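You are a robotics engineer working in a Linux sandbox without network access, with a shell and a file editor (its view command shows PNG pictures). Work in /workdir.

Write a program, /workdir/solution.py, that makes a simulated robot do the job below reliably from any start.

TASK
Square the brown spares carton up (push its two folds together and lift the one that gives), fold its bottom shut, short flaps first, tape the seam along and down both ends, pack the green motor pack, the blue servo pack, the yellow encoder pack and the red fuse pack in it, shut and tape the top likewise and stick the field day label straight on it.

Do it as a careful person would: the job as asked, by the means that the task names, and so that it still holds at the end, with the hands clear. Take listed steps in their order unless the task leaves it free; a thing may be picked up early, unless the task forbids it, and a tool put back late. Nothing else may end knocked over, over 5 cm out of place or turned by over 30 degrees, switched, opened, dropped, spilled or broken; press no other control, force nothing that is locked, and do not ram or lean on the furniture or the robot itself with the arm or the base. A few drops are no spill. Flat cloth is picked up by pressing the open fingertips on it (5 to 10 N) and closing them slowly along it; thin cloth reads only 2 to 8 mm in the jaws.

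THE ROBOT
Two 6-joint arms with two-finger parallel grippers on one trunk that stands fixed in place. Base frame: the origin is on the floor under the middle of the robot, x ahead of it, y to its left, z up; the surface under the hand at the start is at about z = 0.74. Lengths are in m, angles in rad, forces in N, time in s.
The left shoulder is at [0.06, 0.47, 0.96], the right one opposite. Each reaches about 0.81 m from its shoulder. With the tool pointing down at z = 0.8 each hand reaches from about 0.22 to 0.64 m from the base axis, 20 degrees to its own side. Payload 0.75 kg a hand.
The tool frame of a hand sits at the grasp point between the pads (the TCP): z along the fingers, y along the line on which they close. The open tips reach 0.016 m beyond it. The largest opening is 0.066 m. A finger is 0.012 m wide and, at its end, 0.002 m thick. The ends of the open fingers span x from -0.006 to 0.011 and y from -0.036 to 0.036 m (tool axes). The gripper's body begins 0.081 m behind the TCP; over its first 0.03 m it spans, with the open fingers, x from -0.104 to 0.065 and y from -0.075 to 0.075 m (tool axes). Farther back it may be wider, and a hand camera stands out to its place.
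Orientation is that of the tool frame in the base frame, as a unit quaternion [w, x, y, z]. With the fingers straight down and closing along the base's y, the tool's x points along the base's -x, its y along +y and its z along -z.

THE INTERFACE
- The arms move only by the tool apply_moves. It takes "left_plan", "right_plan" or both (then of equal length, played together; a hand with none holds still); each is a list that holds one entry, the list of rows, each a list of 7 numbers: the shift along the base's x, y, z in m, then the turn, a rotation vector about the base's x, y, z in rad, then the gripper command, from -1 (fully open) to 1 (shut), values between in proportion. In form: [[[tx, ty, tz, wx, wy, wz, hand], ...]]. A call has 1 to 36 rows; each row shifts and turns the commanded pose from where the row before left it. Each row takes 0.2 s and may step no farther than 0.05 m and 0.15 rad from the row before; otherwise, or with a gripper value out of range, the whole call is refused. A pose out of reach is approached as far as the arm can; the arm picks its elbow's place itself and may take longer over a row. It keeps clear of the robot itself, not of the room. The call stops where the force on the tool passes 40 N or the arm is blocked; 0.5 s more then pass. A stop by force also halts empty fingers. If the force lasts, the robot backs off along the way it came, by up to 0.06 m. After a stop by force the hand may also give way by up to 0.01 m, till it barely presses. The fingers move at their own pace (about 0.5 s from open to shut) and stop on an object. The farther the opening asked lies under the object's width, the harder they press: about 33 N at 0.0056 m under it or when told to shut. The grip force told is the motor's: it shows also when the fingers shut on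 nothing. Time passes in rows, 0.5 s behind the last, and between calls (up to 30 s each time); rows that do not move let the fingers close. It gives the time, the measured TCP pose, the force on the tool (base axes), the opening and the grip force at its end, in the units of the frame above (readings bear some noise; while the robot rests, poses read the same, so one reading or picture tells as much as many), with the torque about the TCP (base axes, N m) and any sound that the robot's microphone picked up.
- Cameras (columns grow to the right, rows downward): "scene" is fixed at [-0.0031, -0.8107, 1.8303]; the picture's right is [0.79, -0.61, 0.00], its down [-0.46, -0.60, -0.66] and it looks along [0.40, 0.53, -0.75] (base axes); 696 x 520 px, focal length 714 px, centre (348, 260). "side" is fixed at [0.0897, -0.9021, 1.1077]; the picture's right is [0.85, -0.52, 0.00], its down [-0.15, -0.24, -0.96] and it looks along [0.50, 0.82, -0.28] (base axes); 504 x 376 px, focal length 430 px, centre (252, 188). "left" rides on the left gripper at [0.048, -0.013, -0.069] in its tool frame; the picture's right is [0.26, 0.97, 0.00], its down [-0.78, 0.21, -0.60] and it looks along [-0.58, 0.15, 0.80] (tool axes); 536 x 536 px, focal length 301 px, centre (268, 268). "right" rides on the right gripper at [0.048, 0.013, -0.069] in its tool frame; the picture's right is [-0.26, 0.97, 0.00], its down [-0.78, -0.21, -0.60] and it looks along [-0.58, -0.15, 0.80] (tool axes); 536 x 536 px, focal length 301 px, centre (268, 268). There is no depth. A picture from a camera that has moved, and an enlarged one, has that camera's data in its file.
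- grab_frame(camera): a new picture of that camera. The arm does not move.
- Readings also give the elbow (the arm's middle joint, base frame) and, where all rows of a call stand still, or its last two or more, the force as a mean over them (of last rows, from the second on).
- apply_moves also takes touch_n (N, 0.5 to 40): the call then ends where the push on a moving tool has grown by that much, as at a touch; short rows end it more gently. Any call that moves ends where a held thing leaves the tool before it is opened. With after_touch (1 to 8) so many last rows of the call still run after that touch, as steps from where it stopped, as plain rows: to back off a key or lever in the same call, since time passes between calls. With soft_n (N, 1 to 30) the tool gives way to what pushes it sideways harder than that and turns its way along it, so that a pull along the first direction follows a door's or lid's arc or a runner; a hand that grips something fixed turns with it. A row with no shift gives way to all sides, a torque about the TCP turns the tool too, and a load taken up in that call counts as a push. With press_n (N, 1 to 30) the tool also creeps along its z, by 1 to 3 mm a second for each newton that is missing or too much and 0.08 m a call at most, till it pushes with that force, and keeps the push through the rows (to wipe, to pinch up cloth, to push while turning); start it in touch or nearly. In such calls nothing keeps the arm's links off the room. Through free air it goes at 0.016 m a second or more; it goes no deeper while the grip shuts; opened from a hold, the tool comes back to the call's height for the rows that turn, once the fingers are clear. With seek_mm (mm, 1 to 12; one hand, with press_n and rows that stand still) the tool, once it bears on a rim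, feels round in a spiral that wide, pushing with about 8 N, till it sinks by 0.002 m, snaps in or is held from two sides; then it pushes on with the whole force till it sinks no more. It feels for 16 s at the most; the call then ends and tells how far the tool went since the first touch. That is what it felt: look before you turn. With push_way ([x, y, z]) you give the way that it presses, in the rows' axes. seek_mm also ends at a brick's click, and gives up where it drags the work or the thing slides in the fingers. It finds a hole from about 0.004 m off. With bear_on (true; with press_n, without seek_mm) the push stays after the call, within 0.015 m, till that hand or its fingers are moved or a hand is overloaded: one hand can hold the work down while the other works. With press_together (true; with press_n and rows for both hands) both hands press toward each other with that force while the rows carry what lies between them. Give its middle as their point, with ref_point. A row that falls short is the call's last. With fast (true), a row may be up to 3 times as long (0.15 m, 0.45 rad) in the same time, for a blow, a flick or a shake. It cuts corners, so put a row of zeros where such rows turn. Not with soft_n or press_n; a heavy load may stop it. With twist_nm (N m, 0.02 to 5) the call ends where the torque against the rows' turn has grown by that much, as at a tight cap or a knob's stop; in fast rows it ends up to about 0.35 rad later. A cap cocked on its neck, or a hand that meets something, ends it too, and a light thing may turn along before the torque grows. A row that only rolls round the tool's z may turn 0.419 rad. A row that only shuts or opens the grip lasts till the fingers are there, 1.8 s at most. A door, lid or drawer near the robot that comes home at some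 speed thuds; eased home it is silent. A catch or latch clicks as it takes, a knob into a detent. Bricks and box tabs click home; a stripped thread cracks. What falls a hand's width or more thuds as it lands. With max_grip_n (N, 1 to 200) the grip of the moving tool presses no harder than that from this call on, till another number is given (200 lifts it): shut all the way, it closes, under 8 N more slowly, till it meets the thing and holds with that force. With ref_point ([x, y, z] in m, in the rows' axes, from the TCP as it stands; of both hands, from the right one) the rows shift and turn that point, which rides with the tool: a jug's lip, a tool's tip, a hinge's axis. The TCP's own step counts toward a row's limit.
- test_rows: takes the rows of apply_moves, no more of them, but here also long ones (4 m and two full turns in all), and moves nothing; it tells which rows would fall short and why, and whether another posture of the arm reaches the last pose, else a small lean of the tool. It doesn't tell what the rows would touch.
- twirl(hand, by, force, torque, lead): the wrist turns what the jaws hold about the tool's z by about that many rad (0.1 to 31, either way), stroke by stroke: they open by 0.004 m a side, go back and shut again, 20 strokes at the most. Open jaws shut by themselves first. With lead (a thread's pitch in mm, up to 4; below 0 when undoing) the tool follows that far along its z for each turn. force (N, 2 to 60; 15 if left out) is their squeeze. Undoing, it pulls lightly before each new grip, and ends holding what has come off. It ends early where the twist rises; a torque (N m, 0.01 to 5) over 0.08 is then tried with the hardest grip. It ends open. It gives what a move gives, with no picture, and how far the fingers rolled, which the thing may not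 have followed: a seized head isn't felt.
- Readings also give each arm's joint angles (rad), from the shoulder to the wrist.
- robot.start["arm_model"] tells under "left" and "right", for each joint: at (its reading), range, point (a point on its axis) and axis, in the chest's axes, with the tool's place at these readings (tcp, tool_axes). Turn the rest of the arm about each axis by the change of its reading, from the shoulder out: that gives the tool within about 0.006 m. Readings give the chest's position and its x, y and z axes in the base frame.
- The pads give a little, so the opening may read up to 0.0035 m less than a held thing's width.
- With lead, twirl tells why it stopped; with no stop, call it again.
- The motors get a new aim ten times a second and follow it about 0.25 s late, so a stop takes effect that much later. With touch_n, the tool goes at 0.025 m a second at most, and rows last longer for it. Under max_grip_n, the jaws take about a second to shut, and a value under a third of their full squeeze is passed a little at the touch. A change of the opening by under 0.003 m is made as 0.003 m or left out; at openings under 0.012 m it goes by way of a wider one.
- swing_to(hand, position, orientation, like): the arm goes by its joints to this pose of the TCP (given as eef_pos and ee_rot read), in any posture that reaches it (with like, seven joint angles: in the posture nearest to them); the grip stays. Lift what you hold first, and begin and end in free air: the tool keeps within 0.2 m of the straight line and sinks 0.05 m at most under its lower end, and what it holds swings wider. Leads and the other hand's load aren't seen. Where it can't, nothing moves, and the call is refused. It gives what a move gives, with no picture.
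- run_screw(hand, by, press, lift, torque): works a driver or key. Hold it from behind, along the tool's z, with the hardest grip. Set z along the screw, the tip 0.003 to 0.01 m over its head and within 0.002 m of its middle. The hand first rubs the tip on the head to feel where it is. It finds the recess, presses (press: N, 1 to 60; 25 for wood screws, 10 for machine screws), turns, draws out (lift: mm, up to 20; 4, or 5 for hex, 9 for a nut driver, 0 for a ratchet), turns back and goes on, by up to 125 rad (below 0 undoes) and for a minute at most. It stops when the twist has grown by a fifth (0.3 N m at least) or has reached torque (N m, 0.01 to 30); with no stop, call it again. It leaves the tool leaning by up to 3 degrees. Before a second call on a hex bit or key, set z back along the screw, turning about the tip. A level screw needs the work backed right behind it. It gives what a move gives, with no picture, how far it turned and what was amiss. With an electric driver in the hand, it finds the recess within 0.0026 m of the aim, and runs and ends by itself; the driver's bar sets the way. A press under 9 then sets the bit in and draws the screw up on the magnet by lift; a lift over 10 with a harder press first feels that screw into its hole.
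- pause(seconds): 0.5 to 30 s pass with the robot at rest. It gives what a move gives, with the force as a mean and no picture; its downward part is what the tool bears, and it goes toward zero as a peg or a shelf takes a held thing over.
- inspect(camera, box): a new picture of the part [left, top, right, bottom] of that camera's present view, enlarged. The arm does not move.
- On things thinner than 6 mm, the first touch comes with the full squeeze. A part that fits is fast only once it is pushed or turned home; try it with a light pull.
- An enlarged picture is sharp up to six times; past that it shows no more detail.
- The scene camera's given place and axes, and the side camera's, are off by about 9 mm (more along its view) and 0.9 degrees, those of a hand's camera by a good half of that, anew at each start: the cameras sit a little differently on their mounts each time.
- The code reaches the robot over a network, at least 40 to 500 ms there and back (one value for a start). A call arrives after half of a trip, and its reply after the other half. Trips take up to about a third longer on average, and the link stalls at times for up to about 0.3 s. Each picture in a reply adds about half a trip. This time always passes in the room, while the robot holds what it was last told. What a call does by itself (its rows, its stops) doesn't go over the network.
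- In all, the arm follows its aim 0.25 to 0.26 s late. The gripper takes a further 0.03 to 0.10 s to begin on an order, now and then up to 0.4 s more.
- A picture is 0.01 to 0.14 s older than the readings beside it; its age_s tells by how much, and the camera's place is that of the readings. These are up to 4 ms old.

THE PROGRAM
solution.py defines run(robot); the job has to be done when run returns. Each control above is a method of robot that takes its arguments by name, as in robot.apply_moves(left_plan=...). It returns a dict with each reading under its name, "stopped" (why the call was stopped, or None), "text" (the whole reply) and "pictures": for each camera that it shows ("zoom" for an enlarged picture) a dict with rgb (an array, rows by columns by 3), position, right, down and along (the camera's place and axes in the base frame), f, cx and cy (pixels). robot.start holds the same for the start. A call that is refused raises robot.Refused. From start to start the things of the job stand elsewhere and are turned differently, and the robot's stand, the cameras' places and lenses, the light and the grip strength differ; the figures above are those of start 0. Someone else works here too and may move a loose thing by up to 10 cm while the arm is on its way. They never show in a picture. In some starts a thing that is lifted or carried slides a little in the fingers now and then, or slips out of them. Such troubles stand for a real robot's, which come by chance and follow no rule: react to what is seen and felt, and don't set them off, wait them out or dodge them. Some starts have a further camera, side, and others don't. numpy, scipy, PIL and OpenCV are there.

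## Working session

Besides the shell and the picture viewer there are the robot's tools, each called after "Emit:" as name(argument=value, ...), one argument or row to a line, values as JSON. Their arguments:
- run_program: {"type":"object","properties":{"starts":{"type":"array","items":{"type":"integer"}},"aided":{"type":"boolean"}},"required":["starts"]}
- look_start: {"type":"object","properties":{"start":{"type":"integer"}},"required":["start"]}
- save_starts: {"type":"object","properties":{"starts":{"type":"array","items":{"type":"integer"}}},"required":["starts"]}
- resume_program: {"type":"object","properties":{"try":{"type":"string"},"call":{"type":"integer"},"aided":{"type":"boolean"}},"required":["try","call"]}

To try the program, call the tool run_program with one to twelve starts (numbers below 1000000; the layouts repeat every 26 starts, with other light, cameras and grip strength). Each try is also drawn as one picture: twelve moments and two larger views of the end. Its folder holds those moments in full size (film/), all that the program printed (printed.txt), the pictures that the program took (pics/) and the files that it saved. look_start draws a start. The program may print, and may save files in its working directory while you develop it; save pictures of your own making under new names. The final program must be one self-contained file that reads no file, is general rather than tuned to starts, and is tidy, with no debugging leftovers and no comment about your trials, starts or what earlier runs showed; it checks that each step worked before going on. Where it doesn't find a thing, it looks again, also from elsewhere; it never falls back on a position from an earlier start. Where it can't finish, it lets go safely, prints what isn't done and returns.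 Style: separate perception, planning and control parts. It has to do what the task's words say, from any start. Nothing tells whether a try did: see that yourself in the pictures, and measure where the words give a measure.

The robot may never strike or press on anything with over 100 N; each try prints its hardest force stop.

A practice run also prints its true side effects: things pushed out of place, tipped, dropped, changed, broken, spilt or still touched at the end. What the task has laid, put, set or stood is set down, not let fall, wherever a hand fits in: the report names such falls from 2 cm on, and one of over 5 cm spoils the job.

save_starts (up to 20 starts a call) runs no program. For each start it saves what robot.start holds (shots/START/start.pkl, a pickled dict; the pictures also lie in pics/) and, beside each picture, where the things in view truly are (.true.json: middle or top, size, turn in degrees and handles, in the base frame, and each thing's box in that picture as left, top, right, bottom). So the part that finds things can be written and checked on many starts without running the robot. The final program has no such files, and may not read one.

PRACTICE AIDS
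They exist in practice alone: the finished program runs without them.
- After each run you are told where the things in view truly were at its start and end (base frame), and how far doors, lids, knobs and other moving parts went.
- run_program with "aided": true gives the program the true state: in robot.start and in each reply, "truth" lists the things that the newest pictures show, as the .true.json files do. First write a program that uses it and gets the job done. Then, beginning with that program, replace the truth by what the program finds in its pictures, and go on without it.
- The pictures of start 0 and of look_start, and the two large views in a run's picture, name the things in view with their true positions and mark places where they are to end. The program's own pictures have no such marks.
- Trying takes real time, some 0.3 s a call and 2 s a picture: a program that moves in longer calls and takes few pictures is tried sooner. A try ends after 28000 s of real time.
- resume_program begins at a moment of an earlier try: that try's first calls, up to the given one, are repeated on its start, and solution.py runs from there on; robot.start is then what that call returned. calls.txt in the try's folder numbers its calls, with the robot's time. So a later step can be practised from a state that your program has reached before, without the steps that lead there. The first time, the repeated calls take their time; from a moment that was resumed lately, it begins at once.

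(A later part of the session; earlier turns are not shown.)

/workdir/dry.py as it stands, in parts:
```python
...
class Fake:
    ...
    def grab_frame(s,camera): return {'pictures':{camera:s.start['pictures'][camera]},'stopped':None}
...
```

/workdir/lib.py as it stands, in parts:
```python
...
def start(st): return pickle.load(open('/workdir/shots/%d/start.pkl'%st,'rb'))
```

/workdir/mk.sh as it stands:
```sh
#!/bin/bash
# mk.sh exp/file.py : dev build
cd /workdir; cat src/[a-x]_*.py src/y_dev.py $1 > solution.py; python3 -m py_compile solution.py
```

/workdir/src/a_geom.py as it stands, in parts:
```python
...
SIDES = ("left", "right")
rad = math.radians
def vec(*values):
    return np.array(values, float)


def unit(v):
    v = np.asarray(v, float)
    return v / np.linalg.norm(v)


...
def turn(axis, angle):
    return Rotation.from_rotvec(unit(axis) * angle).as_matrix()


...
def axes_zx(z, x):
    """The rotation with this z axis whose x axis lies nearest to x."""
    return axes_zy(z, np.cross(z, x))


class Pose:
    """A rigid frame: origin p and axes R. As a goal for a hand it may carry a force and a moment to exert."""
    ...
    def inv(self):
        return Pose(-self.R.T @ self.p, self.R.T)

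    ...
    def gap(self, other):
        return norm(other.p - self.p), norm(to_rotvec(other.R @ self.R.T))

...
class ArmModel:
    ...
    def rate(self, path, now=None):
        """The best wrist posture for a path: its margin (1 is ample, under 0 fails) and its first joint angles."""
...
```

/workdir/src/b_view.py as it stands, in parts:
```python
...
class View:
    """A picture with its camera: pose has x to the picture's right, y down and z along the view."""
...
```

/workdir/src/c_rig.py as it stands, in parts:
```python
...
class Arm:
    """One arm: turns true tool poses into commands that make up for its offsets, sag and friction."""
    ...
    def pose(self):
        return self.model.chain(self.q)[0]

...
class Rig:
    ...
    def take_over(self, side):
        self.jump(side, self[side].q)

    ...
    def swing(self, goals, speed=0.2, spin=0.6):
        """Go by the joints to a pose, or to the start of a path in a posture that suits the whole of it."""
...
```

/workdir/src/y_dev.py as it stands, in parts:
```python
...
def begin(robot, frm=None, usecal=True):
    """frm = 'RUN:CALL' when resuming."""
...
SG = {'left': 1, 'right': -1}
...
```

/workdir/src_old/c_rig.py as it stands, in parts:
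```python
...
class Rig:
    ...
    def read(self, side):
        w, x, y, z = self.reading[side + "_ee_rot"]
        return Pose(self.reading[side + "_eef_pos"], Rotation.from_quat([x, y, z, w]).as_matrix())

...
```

View /workdir/v/lay0.png

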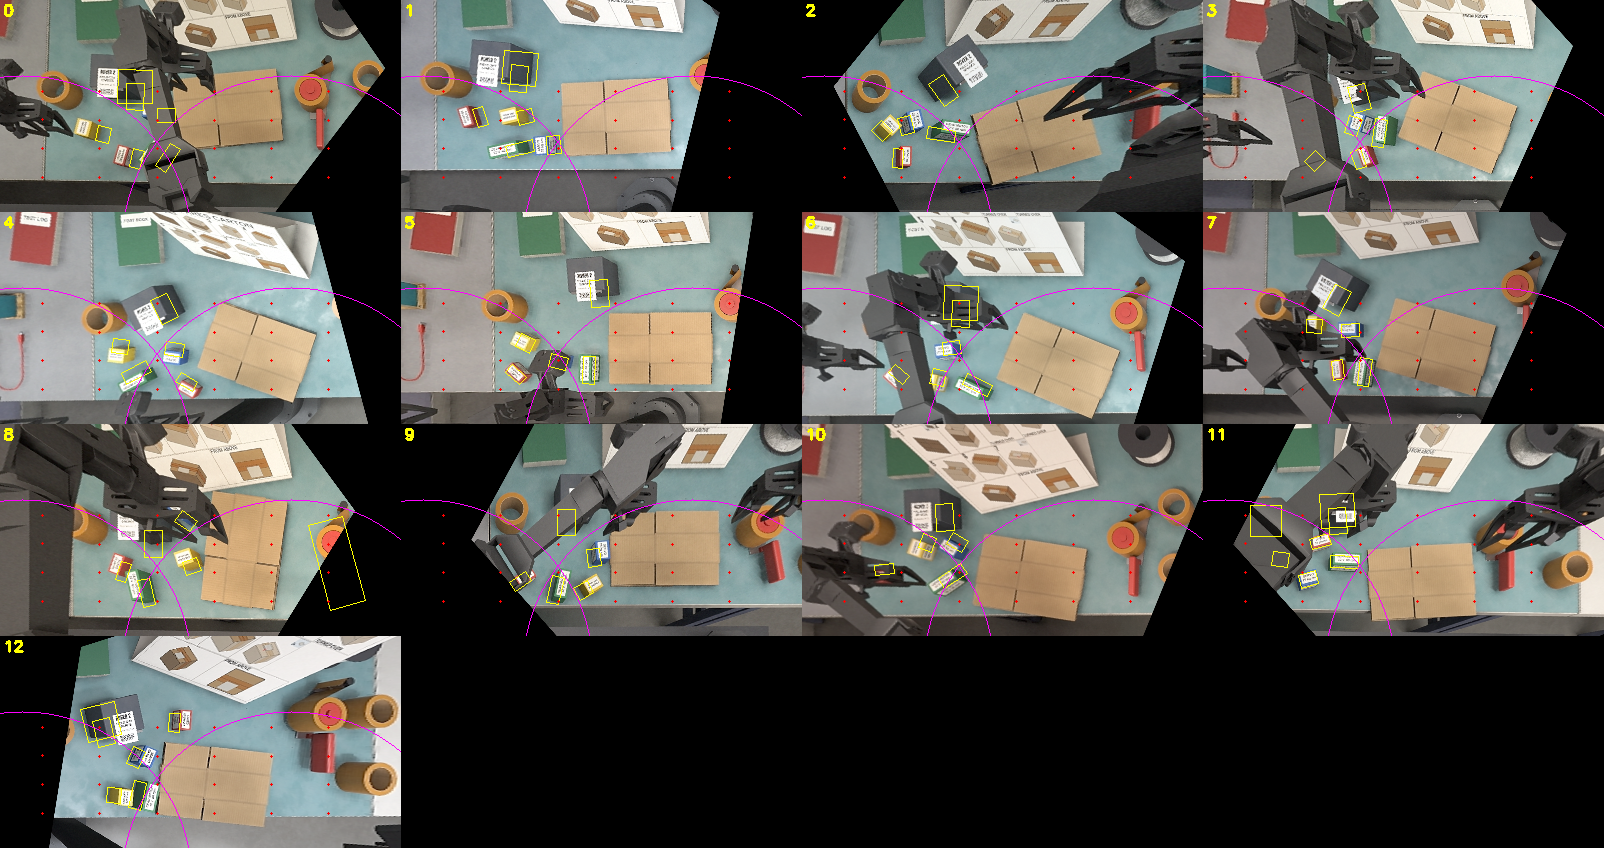

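View /workdir/v/lay1.png

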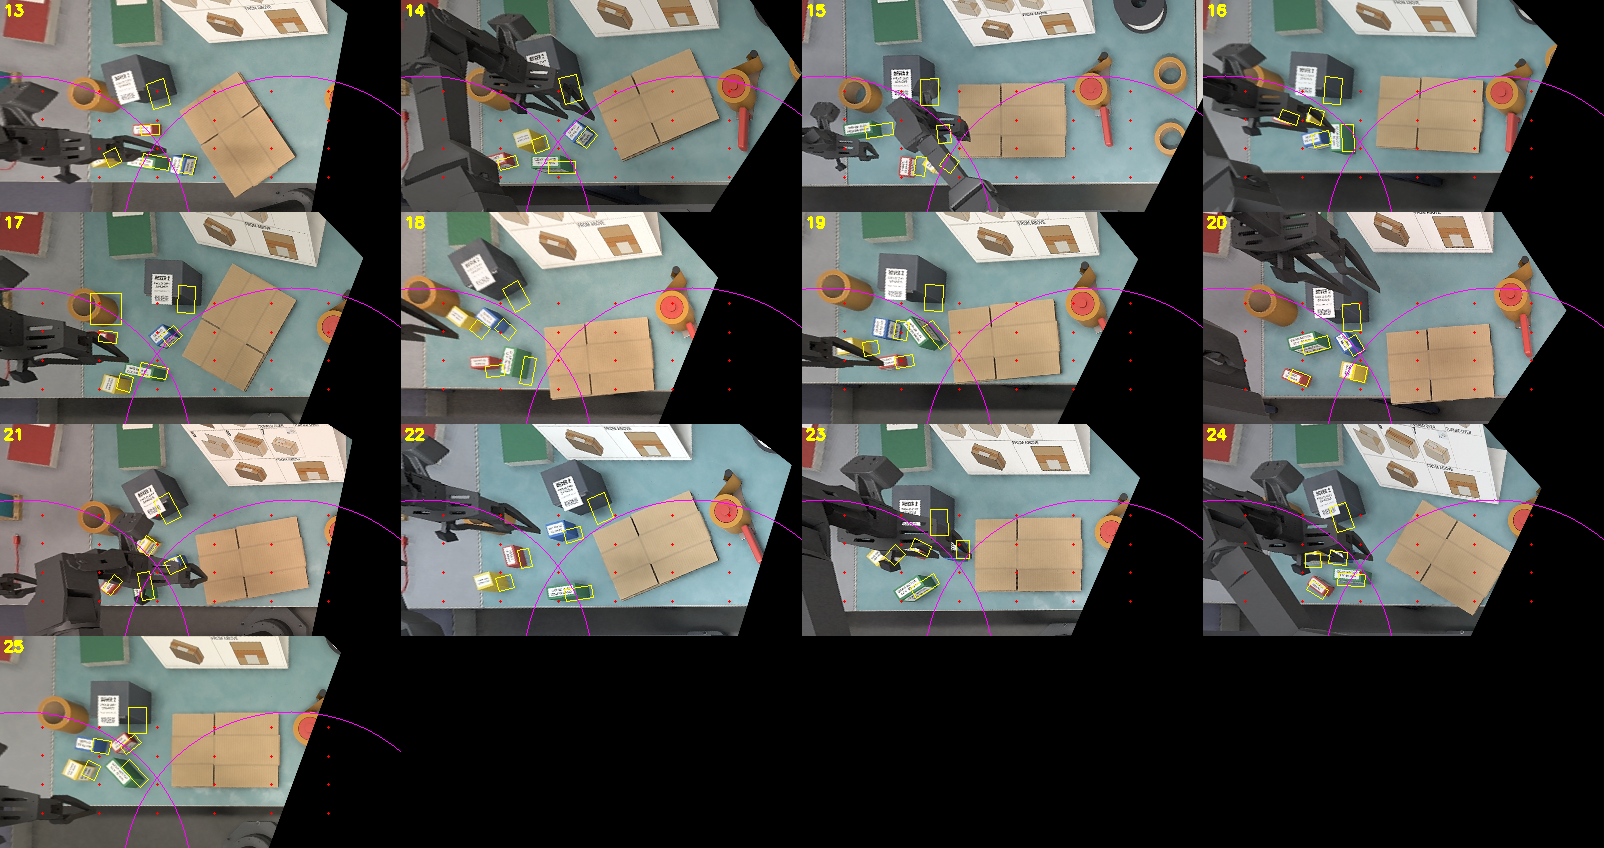

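```bash
cd /workdir && cat ft4.py && python3 -c "
exec(open('lib.py').read())
for st in range(26):
    s=start(st); 
    o=''
    for h in SIDES:
        a=Arm(h,s); v=View(s['pictures'][h]); m=a.reported.inv()*v.given
        o+=' %s %s tilt %.0f sh %s fk %.1f'%(h[0],a.pose.p.round(2),math.degrees(math.acos(-a.pose.R[2,2])),a.model.shoulder.round(3),1000*a.pose.gap(a.reported)[0])
    print(st,o,list(s['pictures']),s['pictures']['scene']['position'].round(2) if hasattr(s['pictures']['scene']['position'],'round') else np.round(s['pictures']['scene']['position'],2),round(s['pictures']['left']['f']))
print(m.p,m.R)
print(s['pictures']['left'].keys())
"
```

```text
exec(open('lib.py').read())
ims=[]
FINGER=np.array([(x,y,z) for z,xs,ys in ((0.017,(-0.004,0.010),(0,0.003)),(-0.045,(-0.024,0.022),(0,0.028))) for x in xs for y in ys])
for st in (25,4):
    s=start(st); c=pickle.load(open('cal/%d.pkl'%st,'rb')); x=c['x']
    for k,side in ((0,'left'),(12,'right')):
        M=Pose(*c['mount'][side]); M2=M*Pose(x[k+6:k+9],from_rotvec(x[k+9:k+12]))
        v=View(s['pictures'][side],M2); im=(255*(v.rgb/255.)**0.6).astype(np.uint8)
        for sg in (1,-1):
            u=v.project((FINGER+vec(0,0.033,0))*vec(1,sg,1)); cv2.polylines(im,[cv2.convexHull(u.round().astype(np.int32))],True,(255,0,0),1)
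        ims.append(cv2.resize(im,None,fx=0.75,fy=0.75,interpolation=cv2.INTER_AREA))
out(ims,cols=4)
0  l [0.35 0.06 0.99] tilt 1 sh [0.06 0.47 0.96] fk 0.4 r [ 0.44 -0.35  1.05] tilt 1 sh [ 0.06 -0.47  0.96] fk 0.5 ['scene', 'right', 'left', 'side'] [-0.   -0.81  1.83] 301
1  l [0.34 0.11 1.04] tilt 1 sh [0.06 0.47 0.96] fk 0.5 r [ 0.26 -0.12  1.07] tilt 1 sh [ 0.06 -0.47  0.96] fk 0.0 ['scene', 'right', 'left', 'side'] [ 0.38 -0.72  1.53] 301
2  l [0.33 0.11 1.03] tilt 1 sh [0.06 0.47 0.96] fk 0.5 r [ 0.38 -0.17  1.  ] tilt 1 sh [ 0.06 -0.47  0.96] fk 0.4 ['scene', 'right', 'left', 'side'] [0.14 0.62 1.33] 301
3  l [0.35 0.05 1.01] tilt 1 sh [0.06 0.47 0.96] fk 0.5 r [ 0.47 -0.35  1.01] tilt 1 sh [ 0.06 -0.47  0.96] fk 0.7 ['scene', 'right', 'left', 'side'] [ 0.2  -0.81  1.54] 301
4  l [0.35 0.05 1.02] tilt 1 sh [0.06 0.47 0.96] fk 0.3 r [ 0.37 -0.36  1.05] tilt 1 sh [ 0.06 -0.47  0.96] fk 0.4 ['scene', 'right', 'left', 'side'] [ 0.72 -1.04  1.8 ] 301
5  l [0.29 0.02 1.07] tilt 1 sh [0.06 0.47 0.96] fk 0.7 r [ 0.3  -0.33  1.02] tilt 1 sh [ 0.06 -0.47  0.96] fk 0.1 ['scene', 'right', 'left', 'side'] [ 0.41 -0.79  1.57] 301
6  l [0.35 0.03 0.98] tilt 1 sh [0.06 0.47 0.96] fk 0.4 r [ 0.42 -0.36  1.04] tilt 1 sh [ 0.06 -0.47  0.96] fk 0.6 ['scene', 'right', 'left', 'side'] [ 0.14 -1.01  1.78] 301
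7  l [0.34 0.1  1.03] tilt 1 sh [0.06 0.47 0.96] fk 0.2 r [ 0.36 -0.2   1.04] tilt 1 sh [ 0.06 -0.47  0.96] fk 0.5 ['scene', 'right', 'left', 'side'] [ 0.21 -0.85  1.82] 301
8  l [0.4  0.59 0.94] tilt 1 sh [0.06 0.47 0.96] fk 0.2 r [ 0.35 -0.4   1.02] tilt 1 sh [ 0.06 -0.47  0.96] fk 0.4 ['scene', 'right', 'left', 'side'] [ 0.12 -0.76  1.44] 301
9  l [0.35 0.02 1.02] tilt 1 sh [0.06 0.47 0.96] fk 0.8 r [ 0.4  -0.37  0.99] tilt 1 sh [ 0.06 -0.47  0.96] fk 0.1 ['scene', 'right', 'left', 'side'] [-0.03  0.27  1.57] 301
10  l [0.34 0.09 1.02] tilt 1 sh [0.06 0.47 0.96] fk 0.6 r [ 0.31 -0.16  1.04] tilt 1 sh [ 0.06 -0.47  0.96] fk 0.4 ['scene', 'right', 'left', 'side'] [ 0.05 -1.28  2.  ] 301
11  l [0.37 0.18 0.99] tilt 1 sh [0.06 0.47 0.96] fk 0.5 r [ 0.32 -0.16  1.04] tilt 1 sh [ 0.06 -0.47  0.96] fk 0.2 ['scene', 'right', 'left', 'side'] [-0.02  0.4   1.51] 301
12  l [0.32 0.15 1.06] tilt 1 sh [0.06 0.47 0.96] fk 0.4 r [ 0.33 -0.13  1.02] tilt 1 sh [ 0.06 -0.47  0.96] fk 0.6 ['scene', 'right', 'left', 'side'] [0.52 0.7  1.4 ] 301
13  l [0.29 0.03 1.05] tilt 1 sh [0.06 0.47 0.96] fk 0.3 r [ 0.39 -0.31  0.98] tilt 1 sh [ 0.06 -0.47  0.96] fk 0.2 ['scene', 'right', 'left', 'side'] [ 0.37 -1.    1.41] 301
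14  l [0.28 0.05 1.07] tilt 1 sh [0.06 0.47 0.96] fk 0.1 r [ 0.34 -0.36  1.02] tilt 1 sh [ 0.06 -0.47  0.96] fk 0.2 ['scene', 'right', 'left', 'side'] [-0.06 -1.05  1.65] 301
15  l [0.34 0.11 0.97] tilt 1 sh [0.06 0.47 0.96] fk 0.3 r [ 0.37 -0.19  1.02] tilt 1 sh [ 0.06 -0.47  0.96] fk 0.5 ['scene', 'right', 'left', 'side'] [ 0.03 -1.02  2.29] 301
16  l [0.33 0.13 0.99] tilt 1 sh [0.06 0.47 0.96] fk 0.5 r [ 0.38 -0.18  1.  ] tilt 1 sh [ 0.06 -0.47  0.96] fk 0.1 ['scene', 'right', 'left', 'side'] [ 0.11 -1.01  1.6 ] 301
17  l [0.29 0.01 1.06] tilt 1 sh [0.06 0.47 0.96] fk 0.5 r [ 0.33 -0.26  1.08] tilt 1 sh [ 0.06 -0.47  0.96] fk 0.6 ['scene', 'right', 'left', 'side'] [ 0.22 -0.83  1.51] 301
18  l [0.36 0.2  0.98] tilt 1 sh [0.06 0.47 0.96] fk 0.4 r [ 0.33 -0.13  1.05] tilt 1 sh [ 0.06 -0.47  0.96] fk 0.3 ['scene', 'right', 'left', 'side'] [ 0.18 -0.75  1.39] 301
19  l [0.32 0.16 1.04] tilt 1 sh [0.06 0.47 0.96] fk 0.7 r [ 0.32 -0.14  1.02] tilt 1 sh [ 0.06 -0.47  0.96] fk 0.4 ['scene', 'right', 'left', 'side'] [ 0.2  -0.8   1.43] 301
20  l [0.34 0.1  1.02] tilt 1 sh [0.06 0.47 0.96] fk 0.7 r [ 0.42 -0.33  1.03] tilt 1 sh [ 0.06 -0.47  0.96] fk 0.5 ['scene', 'right', 'left', 'side'] [ 0.08 -0.79  1.41] 301
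21  l [0.35 0.02 1.03] tilt 1 sh [0.06 0.47 0.96] fk 0.2 r [ 0.37 -0.35  1.02] tilt 1 sh [ 0.06 -0.47  0.96] fk 0.5 ['scene', 'right', 'left', 'side'] [ 0.35 -0.88  1.58] 301
22  l [0.35 0.04 1.03] tilt 1 sh [0.06 0.47 0.96] fk 0.7 r [ 0.41 -0.33  1.06] tilt 1 sh [ 0.06 -0.47  0.96] fk 0.4 ['scene', 'right', 'left', 'side'] [ 0.15 -1.19  1.66] 301
23  l [0.34 0.1  0.99] tilt 1 sh [0.06 0.47 0.96] fk 0.3 r [ 0.39 -0.27  1.01] tilt 1 sh [ 0.06 -0.47  0.96] fk 0.6 ['scene', 'right', 'left', 'side'] [ 0.24 -0.75  1.46] 301
24  l [0.34 0.08 1.03] tilt 1 sh [0.06 0.47 0.96] fk 0.2 r [ 0.34 -0.25  1.04] tilt 1 sh [ 0.06 -0.47  0.96] fk 0.4 ['scene', 'right', 'left', 'side'] [ 0.16 -0.72  1.53] 301
25  l [0.42 0.76 0.99] tilt 2 sh [0.06 0.47 0.96] fk 0.5 r [ 0.33 -0.13  1.04] tilt 1 sh [ 0.06 -0.47  0.96] fk 0.8 ['scene', 'right', 'left', 'side'] [ 0.34 -0.74  1.5 ] 301
[ 0.0477  0.0114 -0.0694] [[-0.2576 -0.7755 -0.5764]
 [ 0.9663 -0.2064 -0.1541]
 [ 0.0006 -0.5967  0.8025]]
dict_keys(['position', 'right', 'down', 'along', 'f', 'cx', 'cy', 'age_s', 'rgb'])
```

```bash
cd /workdir && ls runs/055*/ runs/055*/pics | head -40; df -h /workdir | tail -1; du -sh runs; mkdir -p src_exp && cp src/* src_exp/ && cat > t1.py <<'E'
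exec(open('lib.py').read())
SURVEY=[((.36,.34,1.08),(.38,.33),0),((.25,.35,1.05),(.45,.3),-30),((.30,.20,1.15),(.58,0),0),((.36,.14,1.12),(.42,-.12),0),((.40,.18,1.10),(.40,.14),0),((.50,.22,.98),(.56,.08),0),((.50,.32,1.0),(.42,.12),-70),((.42,.12,.95),(.44,.05),-110),((.34,.13,.97),(.50,.16),-60),((.28,.28,.96),(.46,.14),70),((.44,.14,1.0),(.36,.10),100),((.46,.40,1.04),(.45,.2),120),((.36,.55,1.08),(.44,.58),20)]
s=start(25)
for h in SIDES:
    m=Arm(h,s).model;k=SG[h]
    for p,t,r in SURVEY:
        p=vec(*p)*(1,k,1); t=vec(t[0],k*t[1],.74); z=unit(t-p); P=Pose(p,turn(z,k*rad(r))@axes_zx(z,(m.shoulder-p)*(1,1,0)))
        mg,q=m.rate([P]); print(h,p,round(mg,1),None if q is None else q.round(2))
E
python3 t1.py
```

```text
runs/055_start25/:
calls.txt
film
film.png
first.pkl
log.txt
pics
printed.txt
recs.jsonl
s_001_over.png
s_002_30.png
s_003_4.png
s_004_press.png
s_005_open.png
s_006_back.png
s_007_away.png
s_008_done.png
s_010_top.png
solution.py
v_009.pkl

runs/055_start25/pics:
354_left.json
354_left.png
363_zoom.json
363_zoom.png
365_zoom.json
365_zoom.png
367_zoom.json
367_zoom.png
371_zoom.json
371_zoom.png
374_zoom.json
374_zoom.png
376_zoom.json
376_zoom.png
378_zoom.json
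378_zoom.png
381_zoom.json
381_zoom.png
/dev/vda        252G  2.5G   79G   3% /
726M	runs
left [0.36 0.34 1.08] 2.8 [ 0.41 -0.15  1.68  0.    1.55 -0.  ]
left [0.25 0.35 1.05] 3.3 [ 0.85 -0.81  2.36 -0.36  1.11  0.83]
left [0.3  0.2  1.15] 4.8 [ 0.96 -0.39  1.82 -0.25  1.06  0.1 ]
left [0.36 0.14 1.12] 4.7 [ 0.67 -0.03  1.53  0.4   1.17 -0.14]
left [0.4  0.18 1.1 ] 2.0 [ 0.67  0.28  1.07  0.09  1.73 -0.02]
left [0.5  0.22 0.98] 4.2 [ 0.36  0.27  1.59  0.5   0.93 -0.3 ]
left [0.5  0.32 1.  ] 2.3 [0.06 0.48 1.24 0.65 1.65 0.92]
left [0.42 0.12 0.95] 4.0 [0.7  0.35 1.5  0.22 1.02 1.78]
left [0.34 0.13 0.97] 4.7 [ 1.14  0.2   1.74 -0.67  1.13  1.5 ]
left [0.28 0.28 0.96] 0.9 [ 0.76 -0.58  2.66 -0.27  0.28 -0.96]
left [0.44 0.14 1.  ] 0.9 [ 0.6   0.67  0.8   0.3   1.83 -1.83]
left [0.46 0.4  1.04] 2.9 [-0.1   0.17  1.53  0.58  1.54 -2.4 ]
left [0.36 0.55 1.08] 3.8 [-0.24 -0.32  1.86 -0.03  1.36 -0.33]
right [ 0.36 -0.34  1.08] 2.8 [ 0.41 -0.15  1.68  0.    1.55 -0.  ]
right [ 0.25 -0.35  1.05] 3.3 [ 0.85 -0.81  2.36 -0.36  1.11  0.83]
right [ 0.3  -0.2   1.15] 4.8 [ 0.97 -0.39  1.82 -0.25  1.06  0.1 ]
right [ 0.36 -0.14  1.12] 4.7 [ 0.67 -0.03  1.53  0.4   1.17 -0.14]
right [ 0.4  -0.18  1.1 ] 2.0 [ 0.67  0.28  1.07  0.09  1.73 -0.02]
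right [ 0.5  -0.22  0.98] 4.2 [ 0.36  0.27  1.59  0.5   0.93 -0.3 ]
right [ 0.5  -0.32  1.  ] 2.3 [0.07 0.48 1.24 0.65 1.65 0.92]
right [ 0.42 -0.12  0.95] 4.0 [0.7  0.35 1.5  0.22 1.02 1.78]
right [ 0.34 -0.13  0.97] 4.7 [ 1.14  0.2   1.74 -0.67  1.13  1.5 ]
right [ 0.28 -0.28  0.96] 0.9 [ 0.76 -0.58  2.66 -0.28  0.28 -0.96]
right [ 0.44 -0.14  1.  ] 0.9 [ 0.6   0.67  0.8   0.3   1.83 -1.83]
right [ 0.46 -0.4   1.04] 2.9 [-0.1   0.17  1.53  0.58  1.54 -2.4 ]
right [ 0.36 -0.55  1.08] 3.8 [-0.24 -0.32  1.86 -0.03  1.36 -0.33]
```

```bash
cd /workdir && git init -q 2>/dev/null; mv src/b_view.py src/c_view.py; mv src/c_rig.py src/f_rig.py; cat > exp/s1.py <<'E'
SURVEY=[((.36,.34,1.08),(.38,.33),0),((.25,.35,1.05),(.45,.3),-30),((.30,.20,1.15),(.58,0),0),((.36,.14,1.12),(.42,-.12),0),((.40,.18,1.10),(.40,.14),0),((.50,.22,.98),(.56,.08),0),((.50,.32,1.0),(.42,.12),-70),((.42,.12,.95),(.44,.05),-110),((.34,.13,.97),(.50,.16),-60),((.28,.28,.96),(.44,.15),70),((.44,.15,1.0),(.38,.10),100),((.46,.40,1.04),(.45,.2),120),((.36,.55,1.08),(.44,.58),20)]
def run(robot):
    tap,rig=begin(robot,usecal=False); shots=[]
    def P(h,i):
        p,t,r=SURVEY[i]; k=SG[h]; m=rig[h].model
        p=vec(*p)*(1,k,1); t=vec(t[0],k*t[1],.74); z=unit(t-p); return Pose(p,turn(z,k*rad(r))@axes_zx(z,(m.shoulder-p)*(1,1,0)))
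    def shoot(c):
        p=tap.grab_frame(camera=c)['pictures'][c]; shots.append(dict(camera=c,pic=p,read=rig[c].read if c in SIDES else None,reported=(rig[c].reported.p,rig[c].reported.R) if c in SIDES else None))
    for h in SIDES: rig.take_over(h)
    n=len(SURVEY)
    for i in range(n):
        rig.swing({'left':P('left',i),'right':P('right',n-1-i)},speed=0.24,spin=0.7)
        for h in SIDES: shoot(h)
        if i in (0,n-1): shoot('scene')
    pickle.dump(shots,open('shots.pkl','wb')); print(tap.last['time_s'])
E
./mk.sh exp/s1.py; python3 dry.py 0 v; python3 dry.py 25
```

```text
36.1
dry ok, t=36
dry ok, t=37
```

Emit:
run_program(
  starts=[0,2,3,5,8,9,11,12,13,17,20,24],
)

```text
start 0: the program ran to its end; ended at 42 s after 43 calls; force stops 0; side effects: none; picture: runs/056_start0/film.png
truly, at the start (base frame, m): green motor pack middle [0.368, -0.038, 0.76], turned -35.0 degrees; brown spares carton inside top [0.482, -0.208, 0.818], turned -84.0 degrees; blue servo pack middle [0.516, -0.033, 0.757], turned 90.0 degrees; yellow encoder pack middle [0.45, 0.188, 0.759], turned 167.0 degrees; red fuse pack middle [0.363, 0.071, 0.752], turned -14.0 degrees; field day label middle [0.581, 0.077, 0.815], turned -91.0 degrees; brown spares carton back bottom flap middle [0.455, -0.362, 0.751], turned to 0.0 degrees (shut 90.0, open 0.0); brown spares carton right bottom flap middle [0.463, -0.397, 0.744], turned to -0.0 degrees (shut 90.0, open 0.0); brown spares carton back wall middle [0.543, -0.352, 0.751], turned to 178.0 degrees (shut 90.0, open 0.0); brown spares carton right wall middle [0.547, -0.387, 0.744], turned to 2.0 degrees (shut 90.0, open 0.0); brown spares carton front bottom flap middle [0.438, -0.213,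 0.742], turned to 0.0 degrees (shut 90.0, open 0.0); brown spares carton left bottom flap middle [0.438, -0.178, 0.748], turned to 0.0 degrees (shut 90.0, open 0.0); label feeder middle [0.617, 0.076, 0.777], turned -91.0 degrees; brown spares carton back top flap middle [0.631, -0.342, 0.751], turned to 0.0 degrees (shut 90.0, open 0.0); brown spares carton right top flap middle [0.631, -0.378, 0.744], turned to -0.0 degrees (shut 90.0, open 0.0); brown spares carton left wall middle [0.522, -0.168, 0.748], turned to 2.0 degrees (shut 90.0, open 0.0)
truly, at the end (base frame, m): green motor pack middle [0.368, -0.038, 0.76], turned -35.0 degrees; brown spares carton inside top [0.482, -0.208, 0.818], turned -84.0 degrees; blue servo pack middle [0.516, -0.033, 0.757], turned 90.0 degrees; yellow encoder pack middle [0.45, 0.188, 0.759], turned 167.0 degrees; red fuse pack middle [0.363, 0.071, 0.752], turned -14.0 degrees; field day label middle [0.581, 0.077, 0.815], turned -91.0 degrees; brown spares carton back bottom flap middle [0.455, -0.362, 0.751], turned to 0.0 degrees (shut 90.0, open 0.0); brown spares carton right bottom flap middle [0.463, -0.397, 0.744], turned to -0.0 degrees (shut 90.0, open 0.0); brown spares carton front bottom flap middle [0.438, -0.213, 0.742], turned to 0.0 degrees (shut 90.0, open 0.0); brown spares carton left bottom flap middle [0.438, -0.178, 0.748], turned to 0.0 degrees (shut 90.0, open 0.0); brown spares carton back wall middle [0.543, -0.352, 0.751], turned to 178.0 degrees (shut 90.0, open 0.0); brown spares carton right wall middle [0.547, -0.387, 0.744], turned to 2.0 degrees (shut 90.0, open 0.0); brown spares carton left wall middle [0.522, -0.168, 0.748], turned to 2.0 degrees (shut 90.0, open 0.0); brown spares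 carton back top flap middle [0.631, -0.342, 0.751], turned to 0.0 degrees (shut 90.0, open 0.0); brown spares carton right top flap middle [0.631, -0.378, 0.744], turned to -0.0 degrees (shut 90.0, open 0.0); brown spares carton front top flap middle [0.614, -0.193, 0.742], turned to 0.0 degrees (shut 90.0, open 0.0)
truly, parts that move: brown spares carton back bottom flap turns from 90 (shut) to 0 (open) degrees: 0 at the start, 0 to 0 on the way, 0 at the end; brown spares carton right bottom flap turns from 90 (shut) to 0 (open) degrees: -0 at the start, -0 to -0 on the way, -0 at the end; brown spares carton back wall turns from 90 (shut) to 0 (open) degrees: 178 at the start, 178 to 178 on the way, 178 at the end; brown spares carton right wall turns from 90 (shut) to 0 (open) degrees: 2 at the start, 2 to 2 on the way, 2 at the end; brown spares carton front bottom flap turns from 90 (shut) to 0 (open) degrees: 0 at the start, 0 to 0 on the way, 0 at the end; brown spares carton left bottom flap turns from 90 (shut) to 0 (open) degrees: 0 at the start, 0 to 0 on the way, 0 at the end; brown spares carton back top flap turns from 90 (shut) to 0 (open) degrees: 0 at the start, 0 to 0 on the way, 0 at the end; brown spares carton right top flap turns from 90 (shut) to 0 (open) degrees: -0 at the start, -0 to -0 on the way, -0 at the end
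41.4

start 2: the program ran to its end; ended at 46 s after 43 calls; force stops 0; side effects: none; picture: runs/056_start2/film.png
truly, at the start (base frame, m): brown spares carton middle [0.419, -0.161, 0.742], turned -74.0 degrees; green motor pack middle [0.448, 0.062, 0.76], turned -99.0 degrees; brown spares carton inside top [0.376, -0.173, 0.818], turned -74.0 degrees; blue servo pack middle [0.48, 0.187, 0.757], turned -167.0 degrees; yellow encoder pack middle [0.461, 0.271, 0.759], turned 45.0 degrees; red fuse pack middle [0.365, 0.214, 0.752], turned -3.0 degrees; field day label middle [0.604, 0.054, 0.815], turned -55.0 degrees; brown spares carton left wall middle [0.409, -0.128, 0.748], turned to 2.0 degrees (shut 90.0, open 0.0); brown spares carton left bottom flap middle [0.327, -0.15, 0.748], turned to 0.0 degrees (shut 90.0, open 0.0); brown spares carton front bottom flap middle [0.333, -0.185, 0.742], turned to 0.0 degrees (shut 90.0, open 0.0); brown spares carton left top flap middle [0.491, -0.105, 0.748], turned to 0.0 degrees (shut 90.0, open 0.0); brown spares carton front top flap middle [0.504, -0.137, 0.742], turned to 0.0 degrees (shut 90.0, open 0.0); brown spares carton back wall middle [0.459, -0.306, 0.751], turned to 178.0 degrees (shut 90.0, open 0.0); brown spares carton back bottom flap middle [0.374, -0.33, 0.751], turned to 0.0 degrees (shut 90.0, open 0.0); brown spares carton back top flap middle [0.545, -0.282, 0.751], turned to 0.0 degrees (shut 90.0, open 0.0); brown spares carton right wall middle [0.469, -0.34, 0.744], turned to 2.0 degrees (shut 90.0, open 0.0)
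truly, at the end (base frame, m): brown spares carton middle [0.419, -0.161, 0.742], turned -74.0 degrees; green motor pack middle [0.448, 0.062, 0.76], turned -99.0 degrees; brown spares carton inside top [0.376, -0.173, 0.818], turned -74.0 degrees; blue servo pack middle [0.48, 0.187, 0.757], turned -167.0 degrees; yellow encoder pack middle [0.461, 0.271, 0.759], turned 45.0 degrees; red fuse pack middle [0.365, 0.214, 0.752], turned -3.0 degrees; field day label middle [0.604, 0.054, 0.815], turned -55.0 degrees; brown spares carton back bottom flap middle [0.374, -0.33, 0.751], turned to 0.0 degrees (shut 90.0, open 0.0); brown spares carton right bottom flap middle [0.387, -0.362, 0.744], turned to -0.0 degrees (shut 90.0, open 0.0); brown spares carton back wall middle [0.459, -0.306, 0.751], turned to 178.0 degrees (shut 90.0, open 0.0); brown spares carton right wall middle [0.469, -0.34, 0.744], turned to 2.0 degrees (shut 90.0, open 0.0); brown spares carton front bottom flap middle [0.333, -0.185, 0.742], turned to 0.0 degrees (shut 90.0, open 0.0); brown spares carton back top flap middle [0.545, -0.282, 0.751], turned to 0.0 degrees (shut 90.0, open 0.0); brown spares carton left bottom flap middle [0.327, -0.15, 0.748], turned to 0.0 degrees (shut 90.0, open 0.0); brown spares carton right top flap middle [0.55, -0.317, 0.744], turned to -0.0 degrees (shut 90.0, open 0.0); brown spares carton left wall middle [0.409, -0.128, 0.748], turned to 2.0 degrees (shut 90.0, open 0.0)
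truly, parts that move: brown spares carton left wall turns from 90 (shut) to 0 (open) degrees: 2 at the start, 2 to 2 on the way, 2 at the end; brown spares carton left bottom flap turns from 90 (shut) to 0 (open) degrees: 0 at the start, 0 to 0 on the way, 0 at the end; brown spares carton front bottom flap turns from 90 (shut) to 0 (open) degrees: 0 at the start, 0 to 0 on the way, 0 at the end; brown spares carton left top flap turns from 90 (shut) to 0 (open) degrees: 0 at the start, 0 to 0 on the way, 0 at the end; brown spares carton front top flap turns from 90 (shut) to 0 (open) degrees: 0 at the start, 0 to 0 on the way, 0 at the end; brown spares carton back wall turns from 90 (shut) to 0 (open) degrees: 178 at the start, 178 to 178 on the way, 178 at the end; brown spares carton back bottom flap turns from 90 (shut) to 0 (open) degrees: 0 at the start, 0 to 0 on the way, 0 at the end; brown spares carton back top flap turns from 90 (shut) to 0 (open) degrees: 0 at the start, 0 to 0 on the way, 0 at the end
45.2

start 3: the program ran to its end; ended at 45 s after 43 calls; force stops 0; side effects: none; picture: runs/056_start3/film.png
truly, at the start (base frame, m): brown spares carton middle [0.514, -0.243, 0.742], turned -111.0 degrees; green motor pack middle [0.454, -0.068, 0.76], turned 173.0 degrees; brown spares carton inside top [0.472, -0.227, 0.818], turned -111.0 degrees; blue servo pack middle [0.48, 0.024, 0.757], turned -17.0 degrees; yellow encoder pack middle [0.357, 0.157, 0.759], turned 136.0 degrees; red fuse pack middle [0.363, 0.006, 0.752], turned -160.0 degrees; field day label middle [0.576, 0.003, 0.815], turned -75.0 degrees; brown spares carton back wall middle [0.46, -0.383, 0.751], turned to 178.0 degrees (shut 90.0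, open 0.0); brown spares carton back bottom flap middle [0.377, -0.351, 0.751], turned to 0.0 degrees (shut 90.0, open 0.0); brown spares carton right wall middle [0.447, -0.416, 0.744], turned to 2.0 degrees (shut 90.0, open 0.0); brown spares carton back top flap middle [0.543, -0.415, 0.751], turned to 0.0 degrees (shut 90.0, open 0.0); brown spares carton right bottom flap middle [0.368, -0.385, 0.744], turned to -0.0 degrees (shut 90.0, open 0.0); brown spares carton right top flap middle [0.527, -0.446, 0.744], turned to -0.0 degrees (shut 90.0, open 0.0); brown spares carton left wall middle [0.526, -0.21, 0.748], turned to 2.0 degrees (shut 90.0, open 0.0); brown spares carton front bottom flap middle [0.431, -0.211, 0.742], turned to 0.0 degrees (shut 90.0, open 0.0); brown spares carton front top flap middle [0.597, -0.275, 0.742], turned to 0.0 degrees (shut 90.0, open 0.0)
truly, at the end (base frame, m): brown spares carton middle [0.514, -0.243, 0.742], turned -111.0 degrees; green motor pack middle [0.454, -0.068, 0.76], turned 173.0 degrees; brown spares carton inside top [0.472, -0.227, 0.818], turned -111.0 degrees; blue servo pack middle [0.48, 0.024, 0.757], turned -17.0 degrees; yellow encoder pack middle [0.357, 0.157, 0.759], turned 136.0 degrees; red fuse pack middle [0.363, 0.006, 0.752], turned -160.0 degrees; field day label middle [0.576, 0.003, 0.815], turned -75.0 degrees; brown spares carton back bottom flap middle [0.377, -0.351, 0.751], turned to 0.0 degrees (shut 90.0, open 0.0); brown spares carton right bottom flap middle [0.368, -0.385, 0.744], turned to -0.0 degrees (shut 90.0, open 0.0); brown spares carton back wall middle [0.46, -0.383, 0.751], turned to 178.0 degrees (shut 90.0, open 0.0); brown spares carton right wall middle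 [0.447, -0.416, 0.744], turned to 2.0 degrees (shut 90.0, open 0.0); brown spares carton front bottom flap middle [0.431, -0.211, 0.742], turned to 0.0 degrees (shut 90.0, open 0.0); brown spares carton left bottom flap middle [0.447, -0.18, 0.748], turned to 0.0 degrees (shut 90.0, open 0.0); brown spares carton back top flap middle [0.543, -0.415, 0.751], turned to 0.0 degrees (shut 90.0, open 0.0); brown spares carton right top flap middle [0.527, -0.446, 0.744], turned to -0.0 degrees (shut 90.0, open 0.0); brown spares carton left wall middle [0.526, -0.21, 0.748], turned to 2.0 degrees (shut 90.0, open 0.0)
truly, parts that move: brown spares carton back wall turns from 90 (shut) to 0 (open) degrees: 178 at the start, 178 to 178 on the way, 178 at the end; brown spares carton back bottom flap turns from 90 (shut) to 0 (open) degrees: 0 at the start, 0 to 0 on the way, 0 at the end; brown spares carton right wall turns from 90 (shut) to 0 (open) degrees: 2 at the start, 2 to 2 on the way, 2 at the end; brown spares carton back top flap turns from 90 (shut) to 0 (open) degrees: 0 at the start, 0 to 0 on the way, 0 at the end; brown spares carton right bottom flap turns from 90 (shut) to 0 (open) degrees: -0 at the start, -0 to -0 on the way, -0 at the end; brown spares carton right top flap turns from 90 (shut) to 0 (open) degrees: -0 at the start, -0 to -0 on the way, -0 at the end; brown spares carton left wall turns from 90 (shut) to 0 (open) degrees: 2 at the start, 2 to 2 on the way, 2 at the end; brown spares carton front bottom flap turns from 90 (shut) to 0 (open) degrees: 0 at the start, 0 to 0 on the way, 0 at the end
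44.7

start 5: the program ran to its end; ended at 64 s after 43 calls; force stops 0; side effects: none; picture: runs/056_start5/film.png
truly, at the start (base frame, m): brown spares carton middle [0.435, -0.276, 0.742], turned -90.0 degrees; green motor pack middle [0.366, -0.109, 0.76], turned -2.0 degrees; brown spares carton inside top [0.39, -0.276, 0.818], turned -90.0 degrees; blue servo pack middle [0.394, -0.002, 0.757], turned 76.0 degrees; yellow encoder pack middle [0.46, 0.115, 0.759], turned 63.0 degrees; red fuse pack middle [0.351, 0.148, 0.752], turned 47.0 degrees; field day label middle [0.635, -0.144, 0.815], turned -86.0 degrees; brown spares carton front bottom flap middle [0.346, -0.276, 0.742], turned to 0.0 degrees (shut 90.0, open 0.0); brown spares carton back bottom flap middle [0.346, -0.426, 0.751], turned to 0.0 degrees (shut 90.0, open 0.0); brown spares carton left bottom flap middle [0.35, -0.241, 0.748], turned to 0.0 degrees (shut 90.0, open 0.0); brown spares carton right bottom flap middle [0.35, -0.461, 0.744], turned to -0.0 degrees (shut 90.0, open 0.0); brown spares carton back wall middle [0.434, -0.426, 0.751], turned to 178.0 degrees (shut 90.0, open 0.0); brown spares carton left wall middle [0.435, -0.241, 0.748], turned to 2.0 degrees (shut 90.0, open 0.0); brown spares carton right wall middle [0.434, -0.461, 0.744], turned to 2.0 degrees (shut 90.0, open 0.0); brown spares carton front top flap middle [0.523, -0.276, 0.742], turned to 0.0 degrees (shut 90.0, open 0.0); brown spares carton left top flap middle [0.52, -0.241, 0.748], turned to 0.0 degrees (shut 90.0, open 0.0)
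truly, at the end (base frame, m): green motor pack middle [0.366, -0.109, 0.76], turned -2.0 degrees; brown spares carton inside top [0.39, -0.276, 0.818], turned -90.0 degrees; blue servo pack middle [0.394, -0.002, 0.757], turned 76.0 degrees; yellow encoder pack middle [0.46, 0.115, 0.759], turned 63.0 degrees; red fuse pack middle [0.351, 0.148, 0.752], turned 47.0 degrees; field day label middle [0.635, -0.144, 0.815], turned -86.0 degrees; brown spares carton back bottom flap middle [0.346, -0.426, 0.751], turned to 0.0 degrees (shut 90.0, open 0.0); brown spares carton front bottom flap middle [0.346, -0.276, 0.742], turned to 0.0 degrees (shut 90.0, open 0.0); brown spares carton left bottom flap middle [0.35, -0.241, 0.748], turned to 0.0 degrees (shut 90.0, open 0.0); brown spares carton back wall middle [0.434, -0.426, 0.751], turned to 178.0 degrees (shut 90.0, open 0.0); brown spares carton left wall middle [0.435, -0.241, 0.748], turned to 2.0 degrees (shut 90.0, open 0.0); brown spares carton right bottom flap middle [0.35, -0.461, 0.744], turned to -0.0 degrees (shut 90.0, open 0.0); brown spares carton right wall middle [0.434, -0.461, 0.744], turned to 2.0 degrees (shut 90.0, open 0.0); brown spares carton back top flap middle [0.523, -0.426, 0.751], turned to 0.0 degrees (shut 90.0, open 0.0); brown spares carton front top flap middle [0.523, -0.276, 0.742], turned to 0.0 degrees (shut 90.0, open 0.0); brown spares carton left top flap middle [0.52, -0.241, 0.748], turned to 0.0 degrees (shut 90.0, open 0.0)
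truly, parts that move: brown spares carton front bottom flap turns from 90 (shut) to 0 (open) degrees: 0 at the start, 0 to 0 on the way, 0 at the end; brown spares carton back bottom flap turns from 90 (shut) to 0 (open) degrees: 0 at the start, 0 to 0 on the way, 0 at the end; brown spares carton left bottom flap turns from 90 (shut) to 0 (open) degrees: 0 at the start, 0 to 0 on the way, 0 at the end; brown spares carton right bottom flap turns from 90 (shut) to 0 (open) degrees: -0 at the start, -0 to -0 on the way, -0 at the end; brown spares carton back wall turns from 90 (shut) to 0 (open) degrees: 178 at the start, 178 to 178 on the way, 178 at the end; brown spares carton left wall turns from 90 (shut) to 0 (open) degrees: 2 at the start, 2 to 2 on the way, 2 at the end; brown spares carton right wall turns from 90 (shut) to 0 (open) degrees: 2 at the start, 2 to 2 on the way, 2 at the end; brown spares carton front top flap turns from 90 (shut) to 0 (open) degrees: 0 at the start, 0 to 0 on the way, 0 at the end
61.2

start 8: the program ran to its end; ended at 62 s after 43 calls; force stops 0; side effects: none; picture: runs/056_start8/film.png
truly, at the start (base frame, m): brown spares carton middle [0.383, -0.287, 0.742], turned -7.0 degrees; green motor pack middle [0.329, 0.038, 0.76], turned -167.0 degrees; brown spares carton inside top [0.377, -0.331, 0.818], turned -7.0 degrees; blue servo pack middle [0.58, -0.101, 0.757], turned 53.0 degrees; yellow encoder pack middle [0.421, -0.121, 0.759], turned 109.0 degrees; red fuse pack middle [0.402, 0.117, 0.752], turned 161.0 degrees; field day label middle [0.501, 0.013, 0.815], turned -90.0 degrees; brown spares carton left bottom flap middle [0.337, -0.367, 0.748], turned to 0.0 degrees (shut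 90.0, open 0.0); brown spares carton front bottom flap middle [0.371, -0.375, 0.742], turned to 0.0 degrees (shut 90.0, open 0.0); brown spares carton left wall middle [0.348, -0.282, 0.748], turned to 2.0 degrees (shut 90.0, open 0.0); brown spares carton back bottom flap middle [0.52, -0.394, 0.751], turned to 0.0 degrees (shut 90.0, open 0.0); brown spares carton back wall middle [0.532, -0.306, 0.751], turned to 178.0 degrees (shut 90.0, open 0.0); brown spares carton left top flap middle [0.359, -0.198, 0.748], turned to 0.0 degrees (shut 90.0, open 0.0); brown spares carton right bottom flap middle [0.555, -0.395, 0.744], turned to -0.0 degrees (shut 90.0, open 0.0); brown spares carton front top flap middle [0.394, -0.199, 0.742], turned to 0.0 degrees (shut 90.0, open 0.0); red tape gun middle [0.433, -0.629, 0.769], turned 15.0 degrees
truly, at the end (base frame, m): brown spares carton middle [0.383, -0.287, 0.742], turned -7.0 degrees; green motor pack middle [0.329, 0.038, 0.76], turned -167.0 degrees; brown spares carton inside top [0.377, -0.331, 0.818], turned -7.0 degrees; blue servo pack middle [0.58, -0.101, 0.757], turned 53.0 degrees; yellow encoder pack middle [0.421, -0.121, 0.759], turned 109.0 degrees; red fuse pack middle [0.402, 0.117, 0.752], turned 161.0 degrees; field day label middle [0.501, 0.013, 0.815], turned -90.0 degrees; brown spares carton left bottom flap middle [0.337, -0.367, 0.748], turned to 0.0 degrees (shut 90.0, open 0.0); brown spares carton left wall middle [0.348, -0.282, 0.748], turned to 2.0 degrees (shut 90.0, open 0.0); brown spares carton front bottom flap middle [0.371, -0.375, 0.742], turned to 0.0 degrees (shut 90.0, open 0.0); brown spares carton left top flap middle [0.359, -0.198, 0.748], turned to 0.0 degrees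 (shut 90.0, open 0.0); brown spares carton front top flap middle [0.394, -0.199, 0.742], turned to 0.0 degrees (shut 90.0, open 0.0); brown spares carton back bottom flap middle [0.52, -0.394, 0.751], turned to 0.0 degrees (shut 90.0, open 0.0); brown spares carton back wall middle [0.532, -0.306, 0.751], turned to 178.0 degrees (shut 90.0, open 0.0); brown spares carton right bottom flap middle [0.555, -0.395, 0.744], turned to -0.0 degrees (shut 90.0, open 0.0); brown spares carton back top flap middle [0.543, -0.218, 0.751], turned to 0.0 degrees (shut 90.0, open 0.0)
truly, parts that move: brown spares carton left bottom flap turns from 90 (shut) to 0 (open) degrees: 0 at the start, 0 to 0 on the way, 0 at the end; brown spares carton front bottom flap turns from 90 (shut) to 0 (open) degrees: 0 at the start, 0 to 0 on the way, 0 at the end; brown spares carton left wall turns from 90 (shut) to 0 (open) degrees: 2 at the start, 2 to 2 on the way, 2 at the end; brown spares carton back bottom flap turns from 90 (shut) to 0 (open) degrees: 0 at the start, 0 to 0 on the way, 0 at the end; brown spares carton back wall turns from 90 (shut) to 0 (open) degrees: 178 at the start, 178 to 178 on the way, 178 at the end; brown spares carton left top flap turns from 90 (shut) to 0 (open) degrees: 0 at the start, 0 to 0 on the way, 0 at the end; brown spares carton right bottom flap turns from 90 (shut) to 0 (open) degrees: -0 at the start, -0 to -0 on the way, -0 at the end; brown spares carton front top flap turns from 90 (shut) to 0 (open) degrees: 0 at the start, 0 to 0 on the way, 0 at the end
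59.5

start 9: the program ran to its end; ended at 46 s after 43 calls; force stops 0; side effects: none; picture: runs/056_start9/film.png
truly, at the start (base frame, m): brown spares carton middle [0.47, -0.275, 0.742], turned -90.0 degrees; green motor pack middle [0.338, 0.01, 0.76], turned -12.0 degrees; brown spares carton inside top [0.425, -0.275, 0.818], turned -90.0 degrees; blue servo pack middle [0.452, -0.125, 0.757], turned -175.0 degrees; yellow encoder pack middle [0.337, -0.09, 0.759], turned 120.0 degrees; red fuse pack middle [0.369, 0.132, 0.752], turned -57.0 degrees; field day label middle [0.575, -0.03, 0.815], turned -90.0 degrees; brown spares carton back bottom flap middle [0.381, -0.425, 0.751], turned to 0.0 degrees (shut 90.0, open 0.0); brown spares carton back wall middle [0.47, -0.425, 0.751], turned to 178.0 degrees (shut 90.0, open 0.0); brown spares carton right bottom flap middle [0.385, -0.46, 0.744], turned to -0.0 degrees (shut 90.0, open 0.0); brown spares carton front bottom flap middle [0.381, -0.275, 0.742], turned to 0.0 degrees (shut 90.0, open 0.0); brown spares carton right wall middle [0.47, -0.46, 0.744], turned to 2.0 degrees (shut 90.0, open 0.0); brown spares carton left bottom flap middle [0.385, -0.24, 0.748], turned to 0.0 degrees (shut 90.0, open 0.0); brown spares carton left wall middle [0.47, -0.24, 0.748], turned to 2.0 degrees (shut 90.0, open 0.0); brown spares carton back top flap middle [0.559, -0.425, 0.751], turned to 0.0 degrees (shut 90.0, open 0.0); brown spares carton right top flap middle [0.555, -0.46, 0.744], turned to -0.0 degrees (shut 90.0, open 0.0)
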